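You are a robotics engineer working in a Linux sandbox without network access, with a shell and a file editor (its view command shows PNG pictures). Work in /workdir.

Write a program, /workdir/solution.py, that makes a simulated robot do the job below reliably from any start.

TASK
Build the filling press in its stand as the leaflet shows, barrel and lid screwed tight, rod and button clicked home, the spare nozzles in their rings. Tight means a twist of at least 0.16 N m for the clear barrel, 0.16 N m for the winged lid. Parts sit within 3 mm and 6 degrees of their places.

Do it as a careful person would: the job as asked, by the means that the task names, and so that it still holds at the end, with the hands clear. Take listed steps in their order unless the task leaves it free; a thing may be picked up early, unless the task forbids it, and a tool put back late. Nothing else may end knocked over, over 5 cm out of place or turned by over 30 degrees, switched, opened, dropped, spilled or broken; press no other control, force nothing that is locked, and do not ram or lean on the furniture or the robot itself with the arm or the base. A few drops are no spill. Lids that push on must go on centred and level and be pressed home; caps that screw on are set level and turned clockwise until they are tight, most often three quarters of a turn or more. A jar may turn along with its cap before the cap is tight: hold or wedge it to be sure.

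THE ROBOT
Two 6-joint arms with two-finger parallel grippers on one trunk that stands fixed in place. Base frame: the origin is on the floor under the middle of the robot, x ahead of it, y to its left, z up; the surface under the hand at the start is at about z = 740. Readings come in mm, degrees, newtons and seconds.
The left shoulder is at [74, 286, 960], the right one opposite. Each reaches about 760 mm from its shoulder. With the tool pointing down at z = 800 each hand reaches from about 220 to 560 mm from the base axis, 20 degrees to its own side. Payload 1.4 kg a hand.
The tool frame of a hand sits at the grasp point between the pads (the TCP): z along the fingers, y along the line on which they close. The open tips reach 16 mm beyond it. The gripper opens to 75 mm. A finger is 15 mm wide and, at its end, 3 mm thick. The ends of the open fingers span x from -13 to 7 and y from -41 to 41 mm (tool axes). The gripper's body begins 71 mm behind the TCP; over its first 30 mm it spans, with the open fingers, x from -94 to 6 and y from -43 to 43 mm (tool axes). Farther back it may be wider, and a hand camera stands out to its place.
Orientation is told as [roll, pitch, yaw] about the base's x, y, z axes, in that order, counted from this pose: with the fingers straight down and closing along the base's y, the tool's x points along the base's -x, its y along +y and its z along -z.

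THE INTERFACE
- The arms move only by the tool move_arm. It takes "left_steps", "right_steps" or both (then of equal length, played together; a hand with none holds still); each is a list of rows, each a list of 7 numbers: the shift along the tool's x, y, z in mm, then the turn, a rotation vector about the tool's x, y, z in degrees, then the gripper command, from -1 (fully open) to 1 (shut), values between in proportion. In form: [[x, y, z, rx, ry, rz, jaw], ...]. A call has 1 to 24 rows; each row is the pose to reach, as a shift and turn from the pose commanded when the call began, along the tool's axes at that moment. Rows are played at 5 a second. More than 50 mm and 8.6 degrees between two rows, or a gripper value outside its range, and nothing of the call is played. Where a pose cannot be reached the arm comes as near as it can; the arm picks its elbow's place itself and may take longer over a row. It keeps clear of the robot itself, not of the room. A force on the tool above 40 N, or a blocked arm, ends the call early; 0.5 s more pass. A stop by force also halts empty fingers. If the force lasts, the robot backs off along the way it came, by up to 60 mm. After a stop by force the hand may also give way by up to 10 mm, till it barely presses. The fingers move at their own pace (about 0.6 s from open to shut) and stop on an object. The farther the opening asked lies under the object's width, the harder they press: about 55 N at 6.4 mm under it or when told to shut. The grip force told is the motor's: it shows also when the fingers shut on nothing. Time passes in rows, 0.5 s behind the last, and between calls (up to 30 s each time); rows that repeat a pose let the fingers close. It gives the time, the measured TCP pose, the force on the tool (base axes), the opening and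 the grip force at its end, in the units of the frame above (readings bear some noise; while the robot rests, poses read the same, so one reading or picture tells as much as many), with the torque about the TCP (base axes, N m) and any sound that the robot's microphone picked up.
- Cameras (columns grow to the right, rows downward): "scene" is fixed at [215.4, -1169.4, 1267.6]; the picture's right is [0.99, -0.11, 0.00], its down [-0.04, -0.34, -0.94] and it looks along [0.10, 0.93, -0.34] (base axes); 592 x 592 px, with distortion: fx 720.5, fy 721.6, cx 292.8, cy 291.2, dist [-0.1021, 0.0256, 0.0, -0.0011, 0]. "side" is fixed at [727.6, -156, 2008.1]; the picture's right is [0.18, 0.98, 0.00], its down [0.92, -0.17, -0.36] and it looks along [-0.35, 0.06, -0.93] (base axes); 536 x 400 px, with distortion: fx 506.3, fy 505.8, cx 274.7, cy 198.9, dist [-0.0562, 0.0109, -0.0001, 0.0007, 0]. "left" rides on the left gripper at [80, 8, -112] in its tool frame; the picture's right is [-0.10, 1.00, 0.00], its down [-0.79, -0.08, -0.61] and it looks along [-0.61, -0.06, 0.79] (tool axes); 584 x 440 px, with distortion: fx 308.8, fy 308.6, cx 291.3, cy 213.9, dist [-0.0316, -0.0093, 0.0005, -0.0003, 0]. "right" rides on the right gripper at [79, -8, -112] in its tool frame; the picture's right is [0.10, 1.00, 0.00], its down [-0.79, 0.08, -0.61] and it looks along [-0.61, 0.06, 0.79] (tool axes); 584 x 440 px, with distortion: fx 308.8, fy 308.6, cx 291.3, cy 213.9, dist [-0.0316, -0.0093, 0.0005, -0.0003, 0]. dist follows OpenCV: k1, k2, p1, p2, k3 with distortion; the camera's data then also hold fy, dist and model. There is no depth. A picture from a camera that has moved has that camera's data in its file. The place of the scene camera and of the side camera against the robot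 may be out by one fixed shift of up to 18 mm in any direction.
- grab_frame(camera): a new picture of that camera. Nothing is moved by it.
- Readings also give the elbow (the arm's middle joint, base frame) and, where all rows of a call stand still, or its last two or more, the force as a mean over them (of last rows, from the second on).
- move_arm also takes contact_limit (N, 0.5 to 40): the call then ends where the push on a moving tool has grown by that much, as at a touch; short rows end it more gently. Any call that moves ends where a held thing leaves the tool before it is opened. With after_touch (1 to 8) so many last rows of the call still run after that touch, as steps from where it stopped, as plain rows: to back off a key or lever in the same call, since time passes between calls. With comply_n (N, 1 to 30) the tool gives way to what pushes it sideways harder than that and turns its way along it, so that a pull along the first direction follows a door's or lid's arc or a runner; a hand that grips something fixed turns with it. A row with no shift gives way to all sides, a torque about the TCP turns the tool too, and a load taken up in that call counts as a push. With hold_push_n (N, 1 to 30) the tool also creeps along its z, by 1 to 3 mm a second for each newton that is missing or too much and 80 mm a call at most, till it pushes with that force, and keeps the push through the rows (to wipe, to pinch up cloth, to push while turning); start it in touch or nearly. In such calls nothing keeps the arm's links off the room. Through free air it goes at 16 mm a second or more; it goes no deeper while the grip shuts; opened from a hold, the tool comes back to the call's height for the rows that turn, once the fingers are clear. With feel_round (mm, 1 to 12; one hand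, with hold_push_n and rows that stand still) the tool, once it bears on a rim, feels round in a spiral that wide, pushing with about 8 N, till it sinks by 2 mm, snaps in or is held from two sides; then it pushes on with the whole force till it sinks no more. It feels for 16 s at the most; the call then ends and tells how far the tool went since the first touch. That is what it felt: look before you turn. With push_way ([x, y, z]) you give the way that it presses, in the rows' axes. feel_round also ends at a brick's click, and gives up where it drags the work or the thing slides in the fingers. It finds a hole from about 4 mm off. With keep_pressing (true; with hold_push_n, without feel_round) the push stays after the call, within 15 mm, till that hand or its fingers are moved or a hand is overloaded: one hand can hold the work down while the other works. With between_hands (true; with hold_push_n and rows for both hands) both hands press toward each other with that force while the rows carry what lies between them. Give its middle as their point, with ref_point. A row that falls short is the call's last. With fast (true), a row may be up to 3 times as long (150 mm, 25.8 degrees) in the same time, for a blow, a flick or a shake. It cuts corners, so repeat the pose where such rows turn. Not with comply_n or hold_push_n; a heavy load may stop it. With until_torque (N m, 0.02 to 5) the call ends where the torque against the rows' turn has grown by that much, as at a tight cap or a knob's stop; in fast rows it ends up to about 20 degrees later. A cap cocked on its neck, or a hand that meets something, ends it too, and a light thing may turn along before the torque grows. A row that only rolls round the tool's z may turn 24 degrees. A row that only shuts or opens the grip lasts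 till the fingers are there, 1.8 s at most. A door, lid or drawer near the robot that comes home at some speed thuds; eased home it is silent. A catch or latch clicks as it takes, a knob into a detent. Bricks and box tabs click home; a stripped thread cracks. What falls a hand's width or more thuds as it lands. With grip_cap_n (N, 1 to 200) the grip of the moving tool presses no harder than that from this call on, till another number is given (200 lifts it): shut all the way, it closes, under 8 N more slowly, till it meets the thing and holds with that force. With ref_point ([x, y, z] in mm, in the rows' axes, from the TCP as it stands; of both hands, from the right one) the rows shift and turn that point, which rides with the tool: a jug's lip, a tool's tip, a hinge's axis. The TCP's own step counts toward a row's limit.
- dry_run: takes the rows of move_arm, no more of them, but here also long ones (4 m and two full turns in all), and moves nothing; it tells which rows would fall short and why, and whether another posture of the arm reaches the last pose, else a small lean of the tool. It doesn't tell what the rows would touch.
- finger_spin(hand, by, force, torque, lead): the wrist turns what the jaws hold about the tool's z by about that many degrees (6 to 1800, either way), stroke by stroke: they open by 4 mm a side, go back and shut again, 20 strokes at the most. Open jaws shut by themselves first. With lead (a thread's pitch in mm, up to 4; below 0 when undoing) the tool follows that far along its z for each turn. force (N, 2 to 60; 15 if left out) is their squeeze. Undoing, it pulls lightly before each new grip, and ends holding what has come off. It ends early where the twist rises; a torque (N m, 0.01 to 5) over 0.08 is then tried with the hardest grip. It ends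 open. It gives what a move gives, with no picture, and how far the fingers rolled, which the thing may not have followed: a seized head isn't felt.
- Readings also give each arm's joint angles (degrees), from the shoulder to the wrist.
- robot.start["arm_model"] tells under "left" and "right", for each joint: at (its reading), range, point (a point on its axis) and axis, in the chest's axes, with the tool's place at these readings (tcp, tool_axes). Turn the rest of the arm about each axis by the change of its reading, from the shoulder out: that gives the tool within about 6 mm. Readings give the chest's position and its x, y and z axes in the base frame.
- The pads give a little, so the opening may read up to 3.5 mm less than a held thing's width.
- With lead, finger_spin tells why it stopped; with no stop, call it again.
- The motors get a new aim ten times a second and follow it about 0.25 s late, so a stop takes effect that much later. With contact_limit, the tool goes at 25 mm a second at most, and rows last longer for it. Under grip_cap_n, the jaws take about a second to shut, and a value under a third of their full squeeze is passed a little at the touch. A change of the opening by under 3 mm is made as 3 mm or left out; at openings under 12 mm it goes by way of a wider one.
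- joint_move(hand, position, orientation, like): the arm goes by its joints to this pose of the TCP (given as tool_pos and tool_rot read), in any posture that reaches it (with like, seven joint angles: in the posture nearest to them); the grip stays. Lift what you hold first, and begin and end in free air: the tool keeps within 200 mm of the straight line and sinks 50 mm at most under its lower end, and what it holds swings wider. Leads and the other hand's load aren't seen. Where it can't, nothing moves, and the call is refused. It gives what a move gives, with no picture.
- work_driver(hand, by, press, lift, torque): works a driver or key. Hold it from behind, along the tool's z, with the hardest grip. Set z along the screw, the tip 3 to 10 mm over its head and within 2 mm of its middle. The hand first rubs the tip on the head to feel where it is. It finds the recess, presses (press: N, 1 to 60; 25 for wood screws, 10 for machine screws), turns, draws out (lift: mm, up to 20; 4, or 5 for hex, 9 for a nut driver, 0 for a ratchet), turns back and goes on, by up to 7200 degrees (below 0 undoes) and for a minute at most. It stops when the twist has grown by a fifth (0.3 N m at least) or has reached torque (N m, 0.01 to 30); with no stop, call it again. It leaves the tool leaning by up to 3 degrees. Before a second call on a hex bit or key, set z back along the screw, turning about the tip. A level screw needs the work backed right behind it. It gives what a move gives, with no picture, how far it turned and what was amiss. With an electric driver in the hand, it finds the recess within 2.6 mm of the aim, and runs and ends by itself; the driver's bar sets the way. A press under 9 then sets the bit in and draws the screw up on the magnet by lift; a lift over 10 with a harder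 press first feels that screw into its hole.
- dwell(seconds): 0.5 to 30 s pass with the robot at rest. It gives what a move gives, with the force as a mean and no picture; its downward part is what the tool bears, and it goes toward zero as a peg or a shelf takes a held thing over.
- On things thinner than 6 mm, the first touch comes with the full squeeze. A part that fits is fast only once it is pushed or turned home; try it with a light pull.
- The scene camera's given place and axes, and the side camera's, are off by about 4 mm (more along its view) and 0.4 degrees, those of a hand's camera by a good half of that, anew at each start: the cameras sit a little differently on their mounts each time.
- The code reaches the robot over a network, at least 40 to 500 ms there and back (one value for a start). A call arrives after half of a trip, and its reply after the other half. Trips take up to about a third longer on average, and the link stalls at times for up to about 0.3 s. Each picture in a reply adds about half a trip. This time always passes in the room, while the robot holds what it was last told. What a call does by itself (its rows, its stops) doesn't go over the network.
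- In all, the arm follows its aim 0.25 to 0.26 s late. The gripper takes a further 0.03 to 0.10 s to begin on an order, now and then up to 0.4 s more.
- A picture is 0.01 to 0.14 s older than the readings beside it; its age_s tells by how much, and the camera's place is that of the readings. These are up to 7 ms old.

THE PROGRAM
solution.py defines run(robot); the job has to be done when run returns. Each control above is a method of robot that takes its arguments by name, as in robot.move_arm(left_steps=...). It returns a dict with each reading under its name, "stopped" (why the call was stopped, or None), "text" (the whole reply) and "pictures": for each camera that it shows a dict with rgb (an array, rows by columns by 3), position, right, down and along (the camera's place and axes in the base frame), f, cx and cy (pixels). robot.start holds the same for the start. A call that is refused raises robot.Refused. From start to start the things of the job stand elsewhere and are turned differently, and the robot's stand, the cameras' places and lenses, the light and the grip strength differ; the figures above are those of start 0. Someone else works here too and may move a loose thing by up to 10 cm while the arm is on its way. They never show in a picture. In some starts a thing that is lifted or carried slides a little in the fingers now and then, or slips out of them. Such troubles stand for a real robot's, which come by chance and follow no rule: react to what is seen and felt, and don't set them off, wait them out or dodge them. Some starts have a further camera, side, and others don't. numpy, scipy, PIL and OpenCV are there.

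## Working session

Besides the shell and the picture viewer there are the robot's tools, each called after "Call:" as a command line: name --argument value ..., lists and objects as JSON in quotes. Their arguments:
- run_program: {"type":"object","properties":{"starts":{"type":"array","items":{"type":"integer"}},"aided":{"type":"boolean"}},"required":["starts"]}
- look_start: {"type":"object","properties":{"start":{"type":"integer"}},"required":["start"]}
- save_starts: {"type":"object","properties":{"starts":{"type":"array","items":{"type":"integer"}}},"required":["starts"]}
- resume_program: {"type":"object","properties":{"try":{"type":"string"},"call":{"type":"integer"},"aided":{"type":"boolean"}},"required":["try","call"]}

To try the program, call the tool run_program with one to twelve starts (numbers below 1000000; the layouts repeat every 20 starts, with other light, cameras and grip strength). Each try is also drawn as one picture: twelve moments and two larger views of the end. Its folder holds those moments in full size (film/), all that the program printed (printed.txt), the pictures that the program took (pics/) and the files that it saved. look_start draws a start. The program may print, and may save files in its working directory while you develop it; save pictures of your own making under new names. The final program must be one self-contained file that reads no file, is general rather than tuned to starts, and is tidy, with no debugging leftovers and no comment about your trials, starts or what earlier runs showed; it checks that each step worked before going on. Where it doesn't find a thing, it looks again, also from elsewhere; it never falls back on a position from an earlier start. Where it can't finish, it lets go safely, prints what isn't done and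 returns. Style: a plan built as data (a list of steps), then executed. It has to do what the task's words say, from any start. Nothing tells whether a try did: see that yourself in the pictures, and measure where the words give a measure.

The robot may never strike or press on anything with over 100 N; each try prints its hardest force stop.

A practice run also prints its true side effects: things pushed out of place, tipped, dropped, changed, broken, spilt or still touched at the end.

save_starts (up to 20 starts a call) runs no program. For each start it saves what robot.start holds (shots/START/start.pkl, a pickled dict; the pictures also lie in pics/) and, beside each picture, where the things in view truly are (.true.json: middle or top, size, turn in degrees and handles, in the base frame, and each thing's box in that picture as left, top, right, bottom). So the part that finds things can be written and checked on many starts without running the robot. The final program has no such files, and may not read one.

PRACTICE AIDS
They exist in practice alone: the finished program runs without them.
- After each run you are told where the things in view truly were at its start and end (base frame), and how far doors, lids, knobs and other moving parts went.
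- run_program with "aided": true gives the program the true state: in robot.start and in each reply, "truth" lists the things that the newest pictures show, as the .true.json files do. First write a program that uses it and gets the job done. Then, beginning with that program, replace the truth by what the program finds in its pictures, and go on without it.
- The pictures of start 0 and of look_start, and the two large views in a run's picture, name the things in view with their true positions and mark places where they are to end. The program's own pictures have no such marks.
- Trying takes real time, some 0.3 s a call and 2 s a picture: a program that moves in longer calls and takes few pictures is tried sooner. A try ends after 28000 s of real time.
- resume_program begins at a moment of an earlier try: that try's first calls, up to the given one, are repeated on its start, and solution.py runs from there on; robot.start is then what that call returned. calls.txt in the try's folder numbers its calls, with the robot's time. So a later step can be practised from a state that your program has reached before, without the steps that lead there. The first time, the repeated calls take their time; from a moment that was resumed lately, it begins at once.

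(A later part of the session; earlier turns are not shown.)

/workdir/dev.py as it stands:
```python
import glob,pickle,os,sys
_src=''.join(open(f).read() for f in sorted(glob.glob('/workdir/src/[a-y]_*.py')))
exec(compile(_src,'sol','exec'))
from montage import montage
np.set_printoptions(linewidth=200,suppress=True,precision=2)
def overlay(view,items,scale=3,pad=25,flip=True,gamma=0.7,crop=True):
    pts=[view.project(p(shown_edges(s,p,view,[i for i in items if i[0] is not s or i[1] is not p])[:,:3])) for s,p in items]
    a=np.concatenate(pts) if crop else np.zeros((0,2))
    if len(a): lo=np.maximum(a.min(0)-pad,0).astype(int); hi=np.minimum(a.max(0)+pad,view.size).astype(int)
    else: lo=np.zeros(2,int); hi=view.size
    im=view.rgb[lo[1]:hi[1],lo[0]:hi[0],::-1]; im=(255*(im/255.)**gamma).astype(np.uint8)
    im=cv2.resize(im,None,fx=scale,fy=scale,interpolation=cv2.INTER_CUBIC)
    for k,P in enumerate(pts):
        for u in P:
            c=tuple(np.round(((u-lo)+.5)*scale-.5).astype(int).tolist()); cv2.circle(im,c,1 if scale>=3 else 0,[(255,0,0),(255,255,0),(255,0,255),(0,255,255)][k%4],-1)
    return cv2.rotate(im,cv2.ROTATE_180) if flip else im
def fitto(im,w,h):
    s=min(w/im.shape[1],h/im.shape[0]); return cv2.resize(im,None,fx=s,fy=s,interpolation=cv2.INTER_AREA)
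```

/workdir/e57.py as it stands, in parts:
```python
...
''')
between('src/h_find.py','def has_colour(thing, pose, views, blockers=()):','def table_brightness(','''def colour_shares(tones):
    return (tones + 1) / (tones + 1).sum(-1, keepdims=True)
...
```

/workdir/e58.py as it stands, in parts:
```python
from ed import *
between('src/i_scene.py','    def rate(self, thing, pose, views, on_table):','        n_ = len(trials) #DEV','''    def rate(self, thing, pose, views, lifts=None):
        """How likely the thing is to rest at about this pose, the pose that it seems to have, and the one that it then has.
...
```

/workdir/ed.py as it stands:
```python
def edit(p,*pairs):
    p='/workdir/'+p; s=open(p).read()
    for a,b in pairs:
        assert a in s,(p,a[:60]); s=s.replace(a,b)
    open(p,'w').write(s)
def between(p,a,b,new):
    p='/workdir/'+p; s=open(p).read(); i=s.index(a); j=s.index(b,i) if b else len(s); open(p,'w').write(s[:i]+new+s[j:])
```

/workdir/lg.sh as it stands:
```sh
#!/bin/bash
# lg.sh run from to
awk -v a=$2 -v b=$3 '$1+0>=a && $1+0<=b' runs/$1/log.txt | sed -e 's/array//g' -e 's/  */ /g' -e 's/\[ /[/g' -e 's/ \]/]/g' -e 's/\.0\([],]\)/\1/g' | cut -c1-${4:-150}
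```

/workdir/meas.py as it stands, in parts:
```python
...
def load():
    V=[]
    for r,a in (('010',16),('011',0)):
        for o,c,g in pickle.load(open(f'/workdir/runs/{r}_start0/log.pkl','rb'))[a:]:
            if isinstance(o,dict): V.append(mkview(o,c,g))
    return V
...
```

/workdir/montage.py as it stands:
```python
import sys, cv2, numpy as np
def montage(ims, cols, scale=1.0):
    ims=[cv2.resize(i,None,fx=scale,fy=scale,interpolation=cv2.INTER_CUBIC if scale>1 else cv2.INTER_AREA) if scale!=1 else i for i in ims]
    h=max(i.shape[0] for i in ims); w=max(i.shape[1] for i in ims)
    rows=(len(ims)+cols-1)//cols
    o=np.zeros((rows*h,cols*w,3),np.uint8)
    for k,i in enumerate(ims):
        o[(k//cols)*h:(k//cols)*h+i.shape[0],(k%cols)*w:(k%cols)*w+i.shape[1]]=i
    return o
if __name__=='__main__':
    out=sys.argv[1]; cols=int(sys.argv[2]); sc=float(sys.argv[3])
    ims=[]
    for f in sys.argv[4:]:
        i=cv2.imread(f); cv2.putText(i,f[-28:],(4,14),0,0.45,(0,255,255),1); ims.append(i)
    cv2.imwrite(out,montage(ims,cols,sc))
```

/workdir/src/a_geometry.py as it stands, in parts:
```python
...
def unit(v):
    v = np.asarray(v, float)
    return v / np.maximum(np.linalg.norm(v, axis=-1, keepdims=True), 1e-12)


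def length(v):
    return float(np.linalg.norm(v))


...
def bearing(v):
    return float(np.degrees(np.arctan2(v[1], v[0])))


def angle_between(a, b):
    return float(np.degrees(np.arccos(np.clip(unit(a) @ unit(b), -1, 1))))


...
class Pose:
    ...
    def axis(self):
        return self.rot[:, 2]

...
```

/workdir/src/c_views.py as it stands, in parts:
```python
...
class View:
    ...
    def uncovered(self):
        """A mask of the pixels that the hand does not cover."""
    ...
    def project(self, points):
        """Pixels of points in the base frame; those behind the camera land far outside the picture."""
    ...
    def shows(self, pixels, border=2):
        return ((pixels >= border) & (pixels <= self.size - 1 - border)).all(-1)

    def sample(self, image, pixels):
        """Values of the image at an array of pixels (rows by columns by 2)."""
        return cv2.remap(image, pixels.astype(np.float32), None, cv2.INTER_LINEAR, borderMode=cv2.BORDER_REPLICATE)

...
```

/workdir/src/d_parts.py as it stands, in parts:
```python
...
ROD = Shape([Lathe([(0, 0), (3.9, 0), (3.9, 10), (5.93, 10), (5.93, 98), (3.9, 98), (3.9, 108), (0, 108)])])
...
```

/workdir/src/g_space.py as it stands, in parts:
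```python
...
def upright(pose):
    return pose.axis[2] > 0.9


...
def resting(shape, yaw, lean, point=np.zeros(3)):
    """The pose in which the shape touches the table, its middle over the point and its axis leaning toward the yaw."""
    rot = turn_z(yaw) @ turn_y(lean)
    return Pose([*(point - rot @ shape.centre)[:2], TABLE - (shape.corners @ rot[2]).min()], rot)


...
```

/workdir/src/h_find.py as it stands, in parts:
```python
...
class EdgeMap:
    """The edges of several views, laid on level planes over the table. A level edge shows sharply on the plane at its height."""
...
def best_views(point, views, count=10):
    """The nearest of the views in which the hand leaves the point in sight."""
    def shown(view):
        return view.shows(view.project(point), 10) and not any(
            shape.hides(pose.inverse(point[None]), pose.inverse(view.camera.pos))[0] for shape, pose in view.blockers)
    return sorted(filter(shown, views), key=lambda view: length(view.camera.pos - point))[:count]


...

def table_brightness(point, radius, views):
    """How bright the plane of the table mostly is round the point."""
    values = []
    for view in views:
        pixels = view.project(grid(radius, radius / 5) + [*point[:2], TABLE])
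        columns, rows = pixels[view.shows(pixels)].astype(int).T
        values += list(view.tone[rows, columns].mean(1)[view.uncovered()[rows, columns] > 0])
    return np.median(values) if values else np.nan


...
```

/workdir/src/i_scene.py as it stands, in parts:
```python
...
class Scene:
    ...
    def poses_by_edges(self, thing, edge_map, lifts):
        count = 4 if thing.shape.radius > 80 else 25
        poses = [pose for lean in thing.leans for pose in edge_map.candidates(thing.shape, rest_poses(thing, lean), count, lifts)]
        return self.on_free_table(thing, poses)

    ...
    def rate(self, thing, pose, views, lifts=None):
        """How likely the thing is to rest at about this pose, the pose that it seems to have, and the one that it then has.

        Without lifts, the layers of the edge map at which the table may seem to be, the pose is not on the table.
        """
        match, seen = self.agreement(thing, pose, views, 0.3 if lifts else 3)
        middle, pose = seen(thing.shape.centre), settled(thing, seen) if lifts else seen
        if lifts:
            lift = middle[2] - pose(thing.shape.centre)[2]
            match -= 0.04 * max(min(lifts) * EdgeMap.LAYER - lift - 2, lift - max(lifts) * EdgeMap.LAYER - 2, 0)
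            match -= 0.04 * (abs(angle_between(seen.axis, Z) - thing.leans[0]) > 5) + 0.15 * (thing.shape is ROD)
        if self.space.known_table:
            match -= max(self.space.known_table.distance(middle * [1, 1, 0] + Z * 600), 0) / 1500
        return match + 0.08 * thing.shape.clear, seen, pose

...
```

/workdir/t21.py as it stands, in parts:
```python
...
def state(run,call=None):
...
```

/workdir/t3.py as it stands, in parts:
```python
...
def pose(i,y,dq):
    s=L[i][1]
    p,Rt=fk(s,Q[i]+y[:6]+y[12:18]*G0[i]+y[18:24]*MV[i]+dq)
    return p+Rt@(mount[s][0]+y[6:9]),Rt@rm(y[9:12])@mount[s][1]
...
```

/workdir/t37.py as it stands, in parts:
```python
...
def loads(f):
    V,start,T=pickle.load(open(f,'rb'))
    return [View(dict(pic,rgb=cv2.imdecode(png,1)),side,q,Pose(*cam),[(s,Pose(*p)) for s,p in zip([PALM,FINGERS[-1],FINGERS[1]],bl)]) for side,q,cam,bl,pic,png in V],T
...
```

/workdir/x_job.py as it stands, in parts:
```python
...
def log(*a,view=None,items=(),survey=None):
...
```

```bash
cd /workdir && cat t37.py | head -30; cat > t66.py <<'EOF'
from t37 import *
import dev
rows=[]
for a in sys.argv[1:]:
    run,c=a.split(':'); j=state(run,int(c)); V,T=loads(f'runs/{run}/s{c}.pkl'); t=j.things['rod']; j.brightness=0; em=EdgeMap(V)
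    tr=np.array(T['rod']['centre'],float)
    C=j.poses_by_edges(t,em,(-1,0,1))
    R=[(j.rate(t,p,V,(-1,0,1)),k) for k,p in enumerate(C)]
    R.sort(key=lambda r:-r[0][0])
    print(a,tr,[(k,round(r[0],2),r[1](ROD.centre).round().tolist(),round(bearing(r[1].axis))) for r,k in R[:3]], 'near:',[(k,round(r[0],2),r[1](ROD.centre).round().tolist(),round(bearing(r[1].axis)),round(angle_between(r[1].axis,Z))) for r,k in R if length((r[1](ROD.centre)-tr)[:2])<45])
    near=[r for r,k in R if length((r[1](ROD.centre)-tr)[:2])<45]
    p=near[0][1] if near else resting(ROD,T['rod']['yaw']+90,90,tr)
    rows.append([fitto(overlay(v,[(ROD,p)],3,20),330,230) for v in best_views(p(ROD.centre),V,4)])
im=np.zeros((230*len(rows),330*4,3),np.uint8)
for i,r in enumerate(rows):
    for k,x in enumerate(r): im[i*230:i*230+x.shape[0],k*330:k*330+x.shape[1]]=x
cv2.imwrite('v/s.png',im)
EOF
python3 t66.py 062_start49:732 062_start49:806 062_start51:737 062_start52:519
```

```text
from t21 import *
import re
def loads(f):
    V,start,T=pickle.load(open(f,'rb'))
    return [View(dict(pic,rgb=cv2.imdecode(png,1)),side,q,Pose(*cam),[(s,Pose(*p)) for s,p in zip([PALM,FINGERS[-1],FINGERS[1]],bl)]) for side,q,cam,bl,pic,png in V],T
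def stats(pose,views):
    ch=[];br=[]
    for v in views:
        e=shown_edges(BARREL,pose,v)
        if len(e)<8: continue
        px,n=v.trace(e,pose); c=[]
        for d in (-8,-4,4,8):
            o,w=v.nearest_edges(px+n*d,n,1.5); c.append(((w>0)&(abs(o)<1)).mean())
        ch.append(np.mean(c))
        m=np.zeros(v.rgb.shape[:2],np.uint8); cv2.fillConvexPoly(m,cv2.convexHull(px.astype(np.int32)),1); b=cv2.dilate(m,np.ones((17,17)))-cv2.dilate(m,np.ones((5,5)))
        g=v.tone.mean(2); br.append((np.median(g[m>0]),np.median(g[b>0])))
    return np.mean(ch),np.median(br,0).round()
if __name__=='__main__':
  for d in sorted(glob.glob('runs/0[34]*_start*')):
    if int(d[5:8])<35 or os.path.exists(d+'/origin') or not os.path.exists(d+'/log.txt'): continue
    calls=[int(c) for c in re.findall(r'(\d+)   locate barrel',open(d+'/log.txt').read())][:2]
    for c in calls:
        if not os.path.exists(f'{d}/st{c}.pkl'): continue
        j=state(d[5:],c); V,T=loads(f'{d}/s{c}.pkl'); t=j.things['barrel']; em=EdgeMap(V); out=[]
        for p in j.trial_poses(t,em,(-1,0,1)):
            m,p=j.agreement(t,p,V,0.3)
            if m>0.5:
                near=best_views(p(BARREL.centre),V,8); out.append((round(m,2),round(length((p(BARREL.centre)-T['barrel']['centre'])[:2])),round(angle_between(p.axis,Z)),len(near),*stats(p,near)))
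        print(d[5:],c,*['%.2f d%d l%d n%d ch%.2f %s |'%o for o in sorted(out,key=lambda o:-o[0])[:4]],flush=True)
062_start49:732 [302.  18. 746.] [(0, 0.61, [290.0, 14.0, 743.0], 132), (2, np.float64(0.41), [367.0, -223.0, 743.0], -1), (1, np.float64(0.36), [308.0, -222.0, 744.0], 180)] near: [(0, 0.61, [290.0, 14.0, 743.0], 132, 90), (15, 0.1, [281.0, 5.0, 792.0], -123, 0), (13, -0.02, [302.0, -25.0, 797.0], -63, 0)]
062_start49:806 [302.  18. 746.] [(0, 0.39, [282.0, 22.0, 743.0], 133), (3, np.float64(0.37), [158.0, -12.0, 745.0], -91), (7, np.float64(0.35), [160.0, 13.0, 747.0], -91)] near: [(0, 0.39, [282.0, 22.0, 743.0], 133, 91), (17, 0.03, [303.0, -25.0, 796.0], -132, 0)]
062_start51:737 [449. 112. 746.] [(0, 0.51, [440.0, 109.0, 744.0], 169), (11, np.float64(0.38), [262.0, 288.0, 741.0], -90), (14, np.float64(0.37), [263.0, 135.0, 741.0], -89)] near: [(0, 0.51, [440.0, 109.0, 744.0], 169, 90)]
062_start52:519 [425.  43. 746.] [(8, np.float64(0.44), [667.0, 441.0, 748.0], 86), (1, np.float64(0.44), [440.0, 116.0, 752.0], -83), (4, np.float64(0.43), [376.0, 448.0, 752.0], -92)] near: [(0, 0.24, [428.0, 26.0, 748.0], 170, 89)]
```

View /workdir/v/s.png

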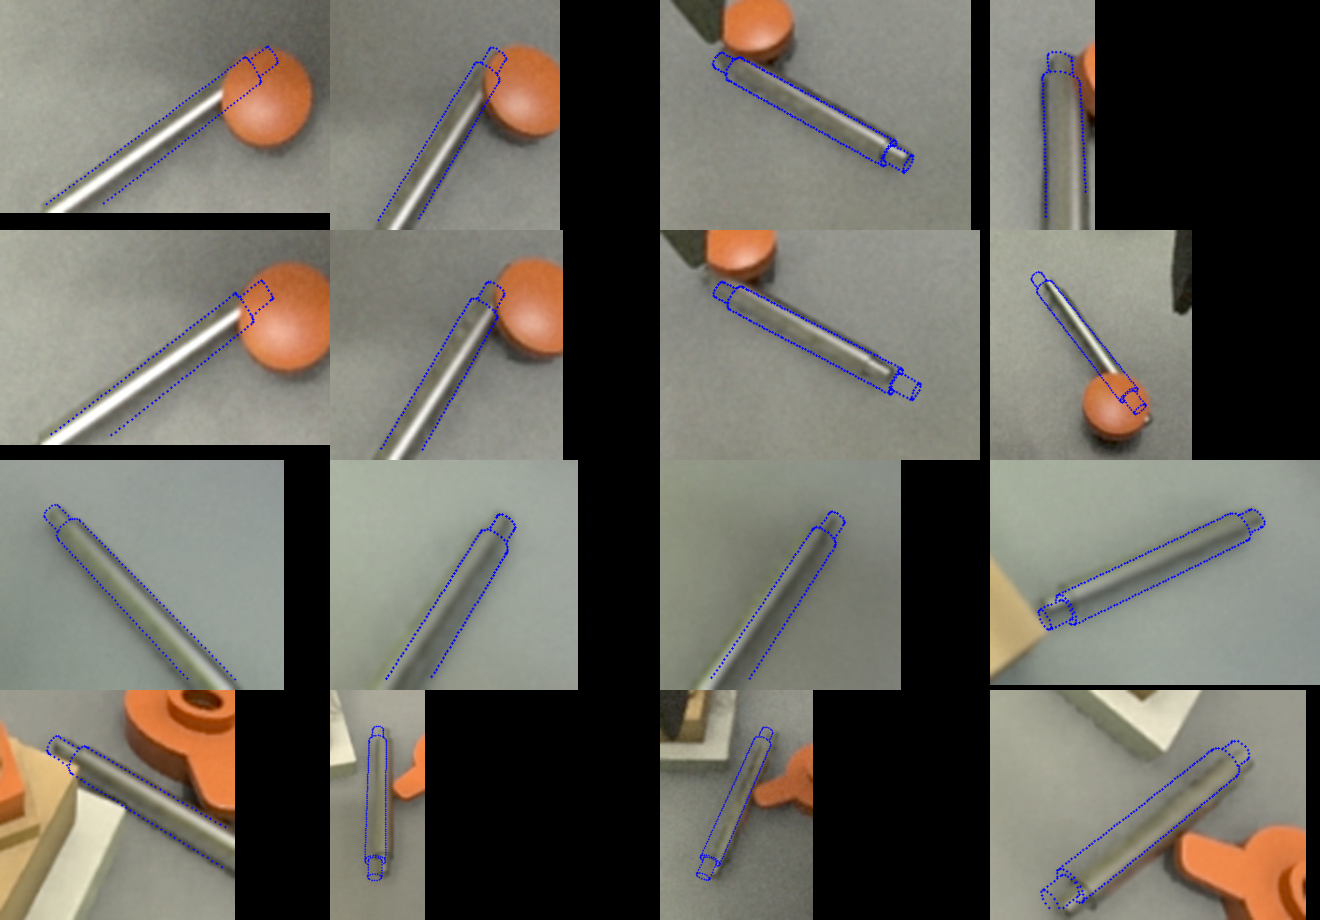

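```bash
cd /workdir && cat > t67.py <<'EOF'
from t37 import *
import dev
def streak(pose,views):
    out=[]
    for v in best_views(pose(ROD.centre),views,8):
        way=unit(pose.axis*[1,1,0]); side=np.cross(Z,way); mid=pose(ROD.centre)
        def part(along,across):
            P=mid+np.array(along)[:,None,None]*way+np.array(across)[None,:,None]*side
            px=v.project(P); a=unit(v.project(P+way*.2)-px); L=v.sample(v.lines,px); ok=v.shows(px)&(v.sample(v.uncovered(),px)>0)
            s=-(L[...,0]*(a[...,0]**2-a[...,1]**2)+L[...,1]*2*a[...,0]*a[...,1])
            return (s[ok].mean() if ok.any() else np.nan), (np.median(v.sample(v.tone,px)[ok],0) if ok.any() else np.full(3,np.nan))
        al=np.arange(-40,41,4.); ac=np.arange(-6,6.1,1.5)
        i,ti=part(al,ac); l,tl=part(al,[-16,-19,-22]); r,tr=part(al,[16,19,22]); e1,_=part(np.arange(66,90,4.),ac); e2,_=part(-np.arange(66,90,4.),ac)
        out.append((i,l,r,e1,e2,length(tl-tr)/length(tl+tr)*2))
    return np.nanmedian(out,0) if out else np.zeros(6)
import warnings; warnings.simplefilter('ignore')
data=[]
for d in sorted(glob.glob('runs/06[012]_start*')+glob.glob('runs/05[0-7]_start*')):
    if not os.path.exists(d+'/log.txt'): continue
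    for c in [int(c) for c in re.findall(r'(\d+)   locate rod',open(d+'/log.txt').read())][:3]:
        if not os.path.exists(f'{d}/st{c}.pkl') or not os.path.exists(f'{d}/s{c}.pkl'): continue
        try: j=state(d[5:],c)
        except Exception as e: continue
        V,T=loads(f'{d}/s{c}.pkl')
        if 'rod' not in T or T['rod']['tilt']<45: continue
        t=j.things['rod']; j.brightness=0; em=EdgeMap(V); tr=np.array(T['rod']['centre'],float); R=[]
        for k,p in enumerate(j.poses_by_edges(t,em,(-1,0,1))):
            if abs(p.axis[2])>.5: continue
            m,seen,_=j.rate(t,p,V,(-1,0,1)); R.append((length((seen(ROD.centre)-tr)[:2])<30,k,m,*streak(seen,V),*seen(ROD.centre)[:2]))
        R=np.array(R); data.append((d,c,R)); f=R[R[:,0]==0]
        print(d[5:],c,len(V),'T',R[R[:,0]==1][:1,1:9].round(2).tolist(),'F',f[np.argsort(-f[:,2])[:1],1:9].round(2).tolist(),flush=True)
pickle.dump(data,open('v/rod.pkl','wb'))
EOF
timeout 570 python3 t67.py
```

```text
052_start25 614 6 T [[0.0, 0.64, 0.61, 0.04, 0.03, -0.0, -0.0, 0.01]] F [[8.0, 0.48, 0.5, 0.47, 0.11, 0.28, 0.38, 0.34]]
052_start25 688 24 T [[0.0, 0.65, 0.63, 0.04, 0.04, -0.01, 0.0, 0.02]] F [[7.0, 0.47, 0.53, 0.45, 0.17, 0.25, 0.31, 0.22]]
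052_start25 716 6 T [[0.0, 0.61, 0.6, 0.04, 0.03, 0.0, -0.0, 0.02]] F [[7.0, 0.49, 0.48, 0.47, 0.13, 0.19, 0.36, 0.34]]
061_start72 562 6 T [[0.0, 0.64, 0.76, 0.17, 0.03, -0.18, 0.02, 0.05]] F [[3.0, 0.41, 0.3, 0.01, 0.01, 0.32, 0.18, 1.68]]
061_start72 636 24 T [[0.0, 0.68, 0.77, 0.21, 0.02, -0.15, -0.01, 0.06]] F [[8.0, 0.46, 0.38, -0.01, -0.01, 0.42, -0.01, 1.66]]
061_start72 677 6 T [[0.0, 0.61, 0.79, 0.0, 0.13, -0.04, -0.06, 0.06]] F [[1.0, 0.62, 0.42, 0.01, 0.0, 0.44, 0.48, 1.55]]
061_start74 831 5 T [[0.0, 0.61, 0.69, 0.13, 0.03, 0.01, -0.01, 0.05]] F [[2.0, 0.21, 0.52, 0.0, -0.05, nan, 0.01, 1.61]]
061_start74 899 22 T [[0.0, 0.59, 0.72, 0.04, 0.03, 0.01, -0.0, 0.05]] F [[2.0, 0.43, 0.58, -0.02, 0.55, 0.75, 0.03, 0.38]]
062_start49 732 6 T [[0.0, 0.61, 0.59, 0.02, -0.08, -0.0, 0.01, 0.03]] F [[2.0, 0.41, 0.24, -0.04, 0.0, 0.21, 0.2, 1.46]]
062_start49 806 24 T [[0.0, 0.39, 0.55, 0.02, -0.02, -0.0, -0.04, 0.03]] F [[3.0, 0.37, 0.33, -0.06, 0.0, 0.29, 0.27, 1.58]]
062_start49 835 6 T [[0.0, 0.58, 0.55, 0.01, -0.07, -0.0, 0.0, 0.07]] F [[1.0, 0.42, 0.31, 0.11, 0.02, 0.26, 0.32, 1.58]]
062_start50 822 6 T [[3.0, 0.5, 0.65, 0.03, 0.0, -0.2, -0.0, 0.02]] F [[1.0, 0.45, 0.43, 0.0, -0.03, 0.46, 0.03, 1.67]]
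062_start50 896 24 T [[0.0, 0.61, 0.59, 0.04, 0.0, -0.17, 0.0, 0.03]] F [[11.0, 0.37, 0.26, -0.02, -0.0, 0.32, 0.28, 1.24]]
062_start51 664 6 T [[0.0, 0.59, 0.67, 0.15, 0.08, -0.04, -0.01, 0.03]] F [[1.0, 0.46, 0.41, -0.0, -0.1, 0.38, 0.48, 1.57]]
062_start51 737 24 T [[0.0, 0.51, 0.73, 0.15, 0.01, 0.01, -0.02, 0.03]] F [[11.0, 0.38, 0.43, -0.04, -0.0, 0.4, 0.56, 1.18]]
062_start51 765 6 T [[0.0, 0.59, 0.67, 0.16, 0.05, -0.03, -0.02, 0.03]] F [[1.0, 0.47, 0.41, -0.0, -0.08, 0.42, 0.46, 1.58]]
062_start52 448 6 T [[0.0, 0.6, 0.66, 0.05, 0.04, -0.0, 0.0, 0.22]] F [[1.0, 0.6, 0.21, 0.01, 0.04, nan, 0.07, 1.62]]
062_start52 519 23 T [[0.0, 0.24, 0.59, -0.0, 0.06, 0.0, 0.01, 0.24]] F [[8.0, 0.44, 0.54, -0.07, 0.56, 0.66, 0.13, 0.38]]
062_start52 548 6 T [[0.0, 0.47, 0.64, -0.03, 0.07, 0.01, 0.0, 0.2]] F [[1.0, 0.58, 0.24, 0.01, 0.03, nan, 0.08, 1.62]]
062_start54 451 6 T [[0.0, 0.61, 0.63, 0.31, 0.18, 0.01, -0.02, 0.05]] F [[2.0, 0.46, 0.53, 0.03, 0.54, 0.7, -0.02, 0.39]]
062_start54 522 23 T [[0.0, 0.61, 0.75, 0.02, 0.02, 0.01, -0.01, 0.03]] F [[2.0, 0.44, 0.53, 0.52, -0.05, 0.06, 0.69, 0.39]]
062_start54 694 6 T [[0.0, 0.37, 0.69, 0.01, 0.05, -0.01, -0.0, 0.1]] F [[1.0, 0.43, 0.34, -0.03, 0.01, 0.35, 0.26, 1.4]]
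062_start56 635 6 T [[0.0, 0.53, 0.74, 0.15, -0.01, -0.03, -0.15, 0.04]] F [[1.0, -0.14, 0.12, 0.08, 0.02, 0.66, 0.14, 0.29]]
062_start56 727 6 T [[0.0, 0.54, 0.73, 0.17, -0.02, -0.01, -0.15, 0.03]] F [[1.0, -0.13, 0.09, 0.13, 0.02, 0.61, 0.15, 0.3]]
062_start56 819 6 T [[0.0, 0.54, 0.73, 0.16, -0.02, -0.02, -0.17, 0.02]] F [[1.0, -0.06, 0.09, 0.17, 0.03, 0.64, 0.0, 0.3]]
062_start57 788 5 T [[0.0, 0.57, 0.69, 0.07, 0.06, 0.0, 0.01, 0.06]] F [[1.0, -0.18, 0.32, 0.02, -0.02, 0.36, nan, 1.79]]
062_start57 856 22 T [[1.0, 0.59, 0.73, 0.06, 0.07, -0.01, 0.01, 0.03]] F [[2.0, 0.42, 0.64, 0.05, 0.51, 0.47, 0.52, 0.32]]
```

```bash
cd /workdir && cat > e61.py <<'EOF'
from ed import *
edit('src/h_find.py', ("def table_brightness(", '''def lone_streak(pose, views):
    """How much more the views show lines along a lying rod than beside it and beyond its ends."""
    way, side = pose.axis, np.cross(Z, pose.axis)
    body, width = np.arange(-40, 41, 4), np.arange(-6, 7, 1.5)
    patches = [(body, width), *[(body, s * np.arange(16, 23, 3)) for s in (-1, 1)], *[(s * np.arange(66, 90, 4), width) for s in (-1, 1)]]
    streaks = []
    for along, across in patches:
        points, values = pose(ROD.centre) + along[:, None, None] * way + across[:, None] * side, []
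        for view in best_views(pose(ROD.centre), views, 8):
            pixels = view.project(points)
            (dx, dy), lines = np.moveaxis(unit(view.project(points + way) - pixels), 2, 0), view.sample(view.lines, pixels)
            shown = view.shows(pixels) & (view.sample(view.uncovered(), pixels) > 0)
            if shown.any():
                values.append((lines[..., 0] * (dy * dy - dx * dx) - lines[..., 1] * 2 * dx * dy)[shown].mean())
        streaks.append(np.median(values) if values else 0.3)
    return streaks[0] - max(streaks[1:])


def table_brightness('''))
edit('src/i_scene.py', ('''        if lifts:
            lift = middle[2]''', '''        if lifts and thing.shape is ROD:  # it mirrors the table, so that its outline is faint
            match = match / 4 + (0.2 + 0.6 * lone_streak(seen, views) if match and not upright(seen) else 0)
        if lifts:
            lift = middle[2]'''),
(" + 0.15 * (thing.shape is ROD)\n", "\n"))
EOF
python3 e61.py; cat > t68.py <<'EOF'
from t37 import *
import dev
import warnings; warnings.simplefilter('ignore')
for d,c,_ in pickle.load(open('v/rod.pkl','rb'))[int(sys.argv[1])::2]:
        j=state(d[5:],c); V,T=loads(f'{d}/s{c}.pkl')
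        t=j.things['rod']; j.brightness=0; em=EdgeMap(V); tr=np.array(T['rod']['centre'],float); R=[]
        for k,p in enumerate(j.poses_by_edges(t,em,(-1,0,1))):
            m,seen,_=j.rate(t,p,V,(-1,0,1)); R.append((length((seen(ROD.centre)-tr)[:2])<30 and not upright(seen),k,m,*seen(ROD.centre)[:2]))
        R=np.array(R); f=R[R[:,0]==0]
        print(d[5:],c,len(V),'T',R[R[:,0]==1][:1,1:9].round(2).tolist(),'F',f[np.argsort(-f[:,2])[:1],1:9].round(2).tolist(),flush=True)
EOF
(python3 t68.py 0 > o1.txt &  python3 t68.py 1 > o2.txt; wait); cat o1.txt o2.txt | sort; cat t64.py
```

```text
052_start25 614 6 T [[0.0, 0.74, 519.1, 201.84]] F [[9.0, 0.45, 573.49, 84.09]]
052_start25 688 24 T [[0.0, 0.75, 518.61, 201.42]] F [[2.0, 0.41, 443.7, 435.33]]
052_start25 716 6 T [[0.0, 0.73, 518.52, 201.43]] F [[8.0, 0.47, 718.09, -28.11]]
061_start72 562 6 T [[0.0, 0.75, 377.83, 38.78]] F [[3.0, 0.3, 357.12, -284.89]]
061_start72 636 24 T [[0.0, 0.75, 376.38, 37.79]] F [[10.0, 0.34, 189.47, 259.26]]
061_start72 677 6 T [[0.0, 0.79, 360.6, 71.77]] F [[1.0, 0.32, 313.25, -284.47]]
061_start74 831 5 T [[0.0, 0.73, 360.54, -20.81]] F [[2.0, 0.29, 352.73, -264.76]]
061_start74 899 22 T [[0.0, 0.79, 360.33, -18.5]] F [[1.0, 0.32, 390.05, 461.03]]
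062_start49 732 6 T [[0.0, 0.73, 289.97, 13.78]] F [[2.0, 0.33, 366.69, -222.86]]
062_start49 806 24 T [[0.0, 0.65, 281.91, 22.22]] F [[3.0, 0.34, 158.37, -12.16]]
062_start49 835 6 T [[0.0, 0.71, 291.36, 12.34]] F [[2.0, 0.31, 364.96, -222.21]]
062_start50 822 6 T [[3.0, 0.73, 456.94, 205.11]] F [[1.0, 0.28, 374.88, -255.99]]
062_start50 896 24 T [[0.0, 0.72, 456.41, 205.19]] F [[7.0, 0.41, 438.58, 474.5]]
062_start51 664 6 T [[0.0, 0.7, 442.33, 110.82]] F [[7.0, 0.5, 611.61, 160.37]]
062_start51 737 24 T [[0.0, 0.71, 439.82, 108.5]] F [[2.0, 0.41, 443.41, 464.11]]
062_start51 765 6 T [[0.0, 0.69, 442.58, 110.58]] F [[11.0, 0.48, 633.29, 158.06]]
062_start52 448 6 T [[0.0, 0.75, 430.86, 22.18]] F [[1.0, 0.3, 358.52, -286.07]]
062_start52 519 23 T [[0.0, 0.61, 428.42, 26.22]] F [[7.0, 0.36, 189.29, 257.46]]
062_start52 548 6 T [[0.0, 0.69, 428.81, 26.14]] F [[1.0, 0.31, 356.52, -287.07]]
062_start54 451 6 T [[0.0, 0.58, 249.75, -105.74]] F [[1.0, 0.26, 374.95, -265.18]]
062_start54 522 23 T [[0.0, 0.83, 250.0, -108.43]] F [[6.0, 0.34, 347.27, -273.53]]
062_start54 694 6 T [[0.0, 0.71, 296.83, -47.26]] F [[1.0, 0.29, 345.68, -273.93]]
062_start56 635 6 T [[0.0, 0.73, 400.1, -36.29]] F [[15.0, 0.07, 522.92, -91.39]]
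062_start56 727 6 T [[0.0, 0.71, 400.45, -35.92]] F [[12.0, 0.06, 522.94, -91.4]]
062_start56 819 6 T [[0.0, 0.72, 401.05, -35.47]] F [[11.0, 0.06, 522.99, -91.4]]
062_start57 788 5 T [[0.0, 0.76, 355.37, 77.9]] F [[15.0, 0.01, 558.93, -138.95]]
062_start57 856 22 T [[1.0, 0.78, 355.11, 75.53]] F [[4.0, 0.27, 348.8, 369.55]]
from t37 import *
import dev
for run in sys.argv[1:]:
    V,start,T=pickle.load(open(sorted(glob.glob(f'runs/{run}/s[0-9]*.pkl'),key=lambda f:int(os.path.basename(f)[1:-4]))[0],'rb'))
    class R: pass
    r=R(); r.start=start; out=[]
    class S_:
        def tr(s,n): return T.get(n)
    dev.SPY=S_()
    def L(*a,**k):
        if a[0].strip()=='find':
            b=np.sort(np.concatenate([x for x in a[2:] if isinstance(x,np.ndarray)]))[::-1]; pos,tr=a[-3],a[-2]
            bad='' if not tr or pos and length(pos[0][:2]-tr['centre'][:2])<28 and abs(pos[1]-tr['tilt'])<8 else ' BAD'
            out.append('%s %.2f/%.2f %s%s'%(a[1][:3],a[2][0],a[2][1],a[-1] and a[-1][5:],bad))
    dev.log=L; j=Job(r)
    views=[View(dict(pic,rgb=cv2.imdecode(png,1)),side,q,Pose(*cam),[(s,Pose(*p)) for s,p in zip([PALM,FINGERS[-1],FINGERS[1]],bl)]) for side,q,cam,bl,pic,png in V]
    j.look_from=lambda places:views; Arm.take_aim=lambda s:None; j.survey(); print(run[4:],' | '.join(out),flush=True)
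```

```bash
cd /workdir && cat > e62.py <<'EOF'
from ed import *
edit('src/i_scene.py', ('''        if lifts and thing.shape is ROD:  # it mirrors the table, so that its outline is faint
            match = match / 4 + (0.2 + 0.6 * lone_streak(seen, views) if match and not upright(seen) else 0)
''','''        if lifts and match and thing.shape is ROD:  # lying, it mirrors the table, so that its outline is faint
            match = match - 0.15 if upright(seen) else 0.2 + match / 4 + 0.6 * lone_streak(seen, views)
'''))
EOF
python3 e62.py; (python3 t64.py 062_start49 062_start51 062_start54 062_start57 061_start62 061_start70 061_start78 > o1.txt & python3 t64.py 062_start50 062_start52 062_start56 061_start67 060_start60 060_start63 060_start66 > o2.txt; wait); cat o1.txt o2.txt | sed -e 's/ .*| rod/ rod/'; grep -c BAD o1.txt o2.txt; ./lg.sh 062_start54 522 930 | grep -E "=====|TROUBLE|take |find|grip|locate|let down|24 N|put down|in hand|down at"
```

```text
start49 rod 0.79/0.57 0
start51 rod 0.81/0.55 0
start54 rod 0.80/0.58 0
start57 rod 0.88/0.79 0
start62 rod 0.89/0.73 0
start70 rod 0.87/0.57 0
start78 rod 0.86/0.62 0
start50 rod 0.82/0.53 0
start52 rod 0.86/0.76 0
start56 rod 0.85/0.68 0
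start67 rod 0.79/0.60 0
start60 rod 0.89/0.81 0
start63 rod 0.88/0.62 0
start66 rod 0.81/0.48 0
o1.txt:0
o2.txt:1
522 locate rod 23
522 find rod [0.61 0.44 0.38] (([250. , -108.43, 746.05]), 90) ([264, -106, 746], [738, 754], -136, 90) lift -3
522 take rod right tilt 60 80 False [286.82 -147.93 746.05] to goal
532 grip [0.37 0.37 2.78] [-1.43 -0.62 3.29] 10.7
535 in hand 0.96 155 [0.47 1.58 -0.29 -0.02 0.69 0.16]
539 in hand 0.91 156 [0.43 1.63 0.31 -0.05 0.32 0.32]
555 down at [-1.7 3.3 -2.2] lean [0. 0.1] yaw -0.0 F [-0.5 -0.7 -1.9]
561 24 N at [4.5 1.2 -3.2] lean [0.1 -0.2] yaw 0.1 F [0.1 0.4 -3.2]
567 in hand 0.86 158 [-1.32 1.41 1.25 0. 1.73 -0.03]
569 put down [-1.36 -0.58 0.57 -0.38 0.26 -0.1]
571 TROUBLE the rod does not click
577 take rod right tilt -75 80 False [288.47 -48.8 746.05] ('relay', ([445.29, 104.41, 746.05]), np.False_)
588 grip [-2.36 -2.15 2.1] [-2.77 -2.45 2.53] 10.6
591 in hand 0.81 117 [-0.12 0.24 -0.59 0.03 0.67 0.49]
595 in hand 0.77 116 [-0.11 0.21 -0.7 0.03 0.56 0.5]
597 put down [-2.2 -3.5 -1.26 -0.61 0.61 -0.01]
599 take rod left tilt 60 80 False [442.96 100.76 746.05] to goal
612 grip [0.8 -0.54 3.61] [-0.19 -0.92 4.44] 10.7
615 in hand 0.97 145 [-0.09 -0.14 -0.05 0.04 -1.29 -0.29]
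620 in hand 0.97 149 [0.32 0.23 -0.27 0.03 -2.82 -0.17]
635 down at [-1. 4. -2.3] lean [0.1 -0.] yaw -0.2 F [-0.2 0.4 -2.2]
641 24 N at [-1.4 -2.4 -1.8] lean [-0. 0.1] yaw 0.2 F [-0.1 -0.1 -3.]
647 in hand 0.92 146 [-0.63 0.99 1.09 -0.09 0.33 0.6]
649 put down [-1.66 0.41 2.07 -0.29 0.49 0.03]
651 TROUBLE the rod does not click
658 take rod right tilt -75 4 False [320.87 25.69 746.05] None
666 grip [-0.78 -0.76 -0.3] [-0.28 -0.66 0.11] 10.7
669 let down [300. -47.01 761.96] 15 lean 90
694 locate rod 6
694 find rod [0.4 0.38 0.38] None ([313, -44, 746], [739, 753], 179, 90) None
768 locate rod 24
768 find rod [0.65 0.43 0.4] (([299.86, -47.9 , 746.05]), 90) ([313, -44, 746], [739, 753], 179, 90) lift -1
768 take rod left tilt 90 80 False [300.86 6.09 746.05] ('relay', ([227.32, -25.35, 746.05]), np.False_)
779 grip [-0.24 1.14 1.98] [-0.24 1.63 2.3] 10.7
782 in hand 0.86 132 [-0.64 0.88 -1.17 0. 0.23 0.16]
786 in hand 0.81 127 [-0.64 0.66 0.34 -0. -0.32 0.16]
788 put down [-1.39 1.3 -0.27 0.31 0.37 -0.39]
790 take rod left tilt 60 80 False [225.59 -23.48 746.05] to goal
801 grip [-2.06 0.36 2.39] [-3.22 1.22 2.94] 10.7
804 in hand 0.89 141 [1.19 0.93 -0.67 -0.07 0.34 0.46]
808 in hand 0.95 143 [1.38 0.81 -0.31 -0.04 -0.95 0.22]
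824 down at [1.2 5.1 -3.1] lean [0.2 -0.2] yaw -0.0 F [-0.3 0.6 -2.1]
830 24 N at [-3.6 -2.5 -3.7] lean [-0. -0.2] yaw -0.2 F [-0.3 -0.2 -3.1]
837 in hand 0.99 141 [1.24 0.56 -0.76 -0.04 0.08 0.3]
839 put down [1.98 1. -1.5 0.23 -0.54 -0.26]
841 TROUBLE the rod does not click
846 take rod left tilt -75 80 False [438.98 190.5 746.05] ('relay', ([260.12, -151.91, 746.05]), np.False_)
857 grip [-2.93 0.24 1.9] [-2.63 0.53 2.71] 10.6
860 in hand 0.82 123 [-0.19 -0.56 -1.39 0.04 1.24 0.62]
865 in hand 0.8 123 [0.01 -0.12 -1.29 0.03 1.36 0.45]
867 put down [0.43 -0.71 2.84 -0.12 0.05 -0.27]
869 take rod right tilt 60 80 False [260.13 -152.52 746.05] to goal
881 grip [0.08 -0.3 4.11] [-0.02 -0.3 4.62] 10.7
884 in hand 0.91 157 [0.05 1.2 -0.58 -0. -0.29 0.]
888 in hand 0.91 153 [-0.08 1.57 -0.39 -0.05 -0.68 0.34]
904 down at [-1.7 4.7 -0.8] lean [-0.1 -0.] yaw -0.2 F [0.1 -0.2 -2.8]
910 24 N at [-4.1 -0. -2.8] lean [0. 0.3] yaw 0.3 F [0.2 0.5 -3.1]
916 in hand 0.86 161 [-2.33 1.32 -0.23 0. 0.51 -0.03]
918 put down [-0.69 0.19 2. -0.11 0.14 0.05]
920 TROUBLE the rod does not click
```

```bash
cd /workdir && grep BAD o2.txt; ./lg.sh 062_start54 535 571; echo; ./lg.sh 062_start54 615 651; ./lg.sh 062_start54 420 452
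```

```text
start52 sta 0.84/0.52 -6 | blo 0.84/0.66 -3 | rin 0.93/0.69 -4 | lid 0.85/0.38 -3 | but 0.92/0.41 1 | pis 0.78/0.56 1 | bar 0.74/0.45 -1 | gre 0.94/0.34 -2 | pin 0.96/0.14 -2 BAD | yel 0.91/0.51 1 | rod 0.86/0.76 0
535 in hand 0.96 155 [0.47 1.58 -0.29 -0.02 0.69 0.16]
539 in hand 0.91 156 [0.43 1.63 0.31 -0.05 0.32 0.32]
543 glance 30 0
543 measure stand 0.87 570 [-0.95 0.02 0.71 -0.21 0.12 0.13] 0.87
543 refined 0.63 41 [-0.66 0.15 -0.65]
553 over at [-2. 2.9 12.1] lean [0.8 0.4] yaw 0.0 F [-0.1 0.2 0.8]
554 touch at [-2.3 4.3 0.2] lean [0.9 0.5] yaw 0.1 F [0.9 0.7 -1.1]
555 down at [-1.7 3.3 -2.2] lean [0. 0.1] yaw -0.0 F [-0.5 -0.7 -1.9]
556 6 N at [3.1 0.6 -3.] lean [0.1 0.2] yaw -0.1 F [-0.3 -0.1 -2.9]
557 10 N at [3.5 0.6 -2.8] lean [0.1 -0.1] yaw 0.1 F [0.1 0.2 -3.1]
558 14 N at [3.4 0.2 -3.] lean [-0.1 -0.1] yaw 0.3 F [-0. 0.1 -3.]
559 17 N at [3.6 -0.4 -3.3] lean [0. -0.1] yaw 0.4 F [0. -0.1 -2.9]
560 20 N at [3.8 -0.2 -3.2] lean [0.1 -0.1] yaw 0.2 F [0.2 -0.2 -3.1]
561 24 N at [4.5 1.2 -3.2] lean [0.1 -0.2] yaw 0.1 F [0.1 0.4 -3.2]
567 in hand 0.86 158 [-1.32 1.41 1.25 0. 1.73 -0.03]
569 put down [-1.36 -0.58 0.57 -0.38 0.26 -0.1]
571 TROUBLE the rod does not click

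615 in hand 0.97 145 [-0.09 -0.14 -0.05 0.04 -1.29 -0.29]
620 in hand 0.97 149 [0.32 0.23 -0.27 0.03 -2.82 -0.17]
624 glance 30 40
624 measure stand 0.84 484 [-1.35 1.24 1.02 -0.34 0.26 0.19] 0.84
624 refined 0.62 48 [1.61 1.75 -0.3]
633 over at [2.2 3.4 11.] lean [0.7 -0.5] yaw 0.1 F [-0.1 0.2 0.9]
634 touch at [2.7 4.9 -1.6] lean [1.1 -0.8] yaw -0.0 F [0.9 -0.4 -0.6]
635 down at [-1. 4. -2.3] lean [0.1 -0.] yaw -0.2 F [-0.2 0.4 -2.2]
636 6 N at [-1.4 -3. -1.9] lean [-0. -0.1] yaw 0.1 F [-0. 0. -3.]
637 10 N at [-1.3 -2.7 -1.6] lean [-0. -0.1] yaw 0.1 F [-0.1 -0.1 -3.1]
638 14 N at [-1.9 -1.6 -2.1] lean [0. 0.3] yaw 0.1 F [0.1 -0.3 -3.]
639 17 N at [-1.5 -1.3 -1.8] lean [0.1 -0.1] yaw 0.1 F [-0.1 0. -3.]
640 20 N at [-0.9 -3.3 -1.3] lean [0.1 -0.] yaw 0.0 F [0.3 0.5 -2.9]
641 24 N at [-1.4 -2.4 -1.8] lean [-0. 0.1] yaw 0.2 F [-0.1 -0.1 -3.]
647 in hand 0.92 146 [-0.63 0.99 1.09 -0.09 0.33 0.6]
649 put down [-1.66 0.41 2.07 -0.29 0.49 0.03]
651 TROUBLE the rod does not click
421 grip [0.12 0.8 -0.32] [0.51 0.61 -0.43] 10.7
424 in hand 0.9 176 [-2.55 0.84 0.68 0.08 0.12 -0.19]
425 >> heard: thud
426 TROUBLE the right arm did not get there: INJECTED rod from 128
451 locate rod 6
451 find rod [0.61 0.46 0.42] None ([264, -106, 746], [738, 754], -136, 90) None
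```

```bash
cd /workdir && python3 - <<'EOF'
import pickle
for c in (424,539,543,561,567,620,641):
    try: S=pickle.load(open(f'runs/062_start54/st{c}.pkl','rb'))
    except Exception as e: print(c,'-'); continue
    T=S['truth']; print(c,[(n,T[n]['centre'],T[n]['foot_top_z'],T[n]['tilt'],T[n]['yaw']) for n in('piston','rod')], {s:a[0].round() for s,a in S['arms'].items() if a[2]})
EOF
for s in 50 57; do grep -A22 -E "take rod.*to goal" runs/062_start$s/log.txt | tail -22 | sed -e 's/array//g' -e 's/  */ /g' | cut -c1-120; echo; done; cat showv.py | head -30
```

```text
424 [('piston', [529.0, -46.0, 812.0], [801.0, 824.0], 0, 10.0), ('rod', [316.0, 118.0, 844.0], [790.0, 898.0], 1, -91.0)] {'right': array([58., 30., 87., 29., 81., -7.])}
539 [('piston', [529.0, -46.0, 812.0], [801.0, 824.0], 0, 10.0), ('rod', [519.0, -53.0, 948.0], [894.0, 1002.0], 1, -81.0)] {'right': array([ 28.,  11., 108.,  -4.,  87.,   2.])}
543 [('piston', [529.0, -46.0, 812.0], [801.0, 824.0], 0, 10.0), ('rod', [500.0, -64.0, 962.0], [912.0, 1012.0], 31, -78.0)] {'right': array([ 28.,  11., 108.,  -4.,  87.,   2.])}
561 [('piston', [529.0, -46.0, 812.0], [801.0, 824.0], 0, 10.0), ('rod', [500.0, -64.0, 962.0], [912.0, 1012.0], 31, -78.0)] {'right': array([ 28.,  20., 121., -19.,  87.,   1.])}
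567 [('piston', [529.0, -47.0, 812.0], [801.0, 824.0], 0, 9.0), ('rod', [290.0, -93.0, 772.0], [760.0, 784.0], 85, -18.0)] {'right': array([ 53.,  60.,  71.,  75.,  98., -16.])}
620 [('piston', [529.0, -47.0, 812.0], [801.0, 824.0], 0, 9.0), ('rod', [518.0, -43.0, 948.0], [894.0, 1003.0], 178, 59.0)] {'left': array([35., 25., 87.,  8., 83., -7.])}
641 [('piston', [529.0, -47.0, 812.0], [801.0, 824.0], 0, 9.0), ('rod', [478.0, 3.0, 960.0], [910.0, 1010.0], 149, 58.0)] {'left': array([36., 32., 98., -4., 84., -6.])}
924 measure rod 0.94 176 [-1.82 2.51 -2.4 0.02 0.01 0.06] 0.94
932 grip [-0.03 0.26 4.19] [-0.2 -0.53 4.91] 10.8
935 in hand 0.93 128 [-0.27 0.77 -1.13 -0. 0.81 0.03]
940 in hand 0.81 127 [-0.49 0.72 0.03 -0.02 -0.12 0.2 ]
944 glance 30 120
944 measure stand 0.75 739 [ 0.15 1.18 -0.7 0.01 0. -0.01] 0.75
944 refined 0.0 0 [0. 0. 0.]
954 over at [ 2. -2.5 11.9] lean [-0.6 -0.5] yaw -0.1 F [0.4 0.1 0.2]
955 touch at [-0.5 0.9 8.1] lean [0.3 0.2] yaw -0.1 F [ 1.1 0.7 -1.5]
956 rocked at [-1. 0.4 2.9] lean [-0.5 0.2] yaw -0.0 F [-0.8 -0.5 -2. ]
957 down at [-1.2 0.1 2.8] lean [-0.4 0.1] yaw -0.0 F [ 0. 0.3 -2.9]
958 6 N at [1.3 0.8 0.7] lean [ 0.1 -0.2] yaw 0.1 F [-0.4 -0.1 -2.9]
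959 10 N at [1.3 0.3 0.9] lean [ 0. -0.2] yaw -0.2 F [-0. -0.2 -3.1]
960 14 N at [1.4 0.9 1.2] lean [ 0. -0.3] yaw -0.3 F [ 0.1 -0.3 -3.2]
961 >> heard: snap
961 17 N at [ 1.1 0.8 -0.8] lean [-0.2 0.2] yaw -0.5 F [ 0.1 -0.4 -2.7]
970 glance 20 120
970 measure stand 0.82 594 [-0.94 -0.25 -0.46 0.07 0.05 -0.06] 0.82
970 refined 0.71 189 [ 0.85 -0.69 0.85]
970 check rod 0.8 110 [ 0.32 0.05 0.03 -0.22 0.61 -1.12]
970 truth ([527.0, 79.0, 867.0], [813.0, 921.0], -13.0, 0)
970 ===== screw_tight lid

882 measure rod 0.88 185 [-2.46 -0.42 -2.81 -0.01 0. 0.04] 0.88
888 grip [1.26 0.23 2.13] [0.95 0.33 2.32] 10.6
891 in hand 0.95 142 [-0.48 0.38 -0.38 0. 0.26 -0.01]
895 in hand 0.89 141 [-0.52 0.39 -0.25 -0.01 -0.26 0.08]
899 glance 20 120
899 measure stand 0.8 632 [ 0.33 -0.21 -1.75 0.14 0.02 -0.09] 0.8
899 refined 0.0 0 [-1.17 1.19 -0.45]
909 over at [ 3.1 -3.9 10.2] lean [-0.8 -0.7] yaw -0.1 F [ 0.2 -0.2 0.7]
910 touch at [-0.5 -0. 9.8] lean [0.3 0.3] yaw -0.0 F [ 1.6 0.8 -2.4]
911 rocked at [-2.1 0.2 9.6] lean [-0.3 0.3] yaw 0.1 F [ 0.4 0.2 -3.1]
912 rocked at [-1.4 3. 9.8] lean [0.3 0.3] yaw -0.5 F [-0. -0.3 -2.9]
913 rocked at [0.3 5.9 9.9] lean [0.8 0.4] yaw -0.5 F [-1.2 -0.1 -2.5]
917 in hand 0.95 141 [-0.2 0.29 -0.72 -0.01 -0.57 0.06]
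921 glance 20 120
921 measure stand 0.84 635 [ 0.13 0.13 -1.83 0.19 0.07 -0.3 ] 0.84
921 refined 0.71 31 [-0.15 0.39 0.1 ]
930 over at [ 1.4 -0.9 10.8] lean [-0.7 -0.7] yaw -0.2 F [ 0.2 -0.3 0.8]
931 touch at [-1.3 1.6 9.4] lean [ 0. -0.1] yaw -0.2 F [ 2.1 0.9 -2.4]
932 rocked at [-3.2 2.9 9.5] lean [-0.2 0.2] yaw -0.1 F [ 0.5 0.1 -3.1]
933 rocked at [-1.3 4.4 9.2] lean [ 0.1 -0.2] yaw -0.4 F [ 0.4 0. -3.1]
934 rocked at [ 0.3 -1.7 0.1] lean [-1. -0.4] yaw -0.2 F [-0.2 -0.5 -2. ]
935 down at [-1.1 -0.6 -0.6] lean [-0. -0.] yaw -0.2 F [-0.4 -0.3 -2.4]

from dev import *
def loadv(f):
    tag,side,q,cam,bl,pic,png,items,truth=pickle.load(open(f,'rb'))
    pic['rgb']=cv2.imdecode(png,1); v=View(pic,side,q,Pose(*cam),[(s,Pose(*p)) for s,p in zip([PALM,FINGERS[-1],FINGERS[1]],bl)])
    return v,[(globals()[n],Pose(p,r)) for n,p,r in items],truth
if __name__=='__main__':
    d=sys.argv[1]; full=sys.argv[2]=='f'; ims=[]
    for k in sys.argv[3:]:
        for f in sorted(glob.glob(f'runs/{d}/v{k}*.pkl' if '_' in k else f'runs/{d}/v{k}_*.pkl'))[:1]:
            v,items,_=loadv(f); im=fitto(overlay(v,items,scale=2 if full else 3,crop=not full,pad=30),440 if full else 330,330)
            c=np.zeros((330,440 if full else 330,3),np.uint8); c[:im.shape[0],:im.shape[1]]=im[:330,:c.shape[1]]; cv2.putText(c,os.path.basename(f)[:-4],(3,12),0,.45,(255,255,255)); ims.append(c)
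    n=3 if full else 4
    while len(ims)%n and len(ims)>n: ims.append(ims[0]*0)
    cv2.imwrite('v/s.png',np.vstack([np.hstack(ims[i:i+n]) for i in range(0,len(ims),n)]))
```

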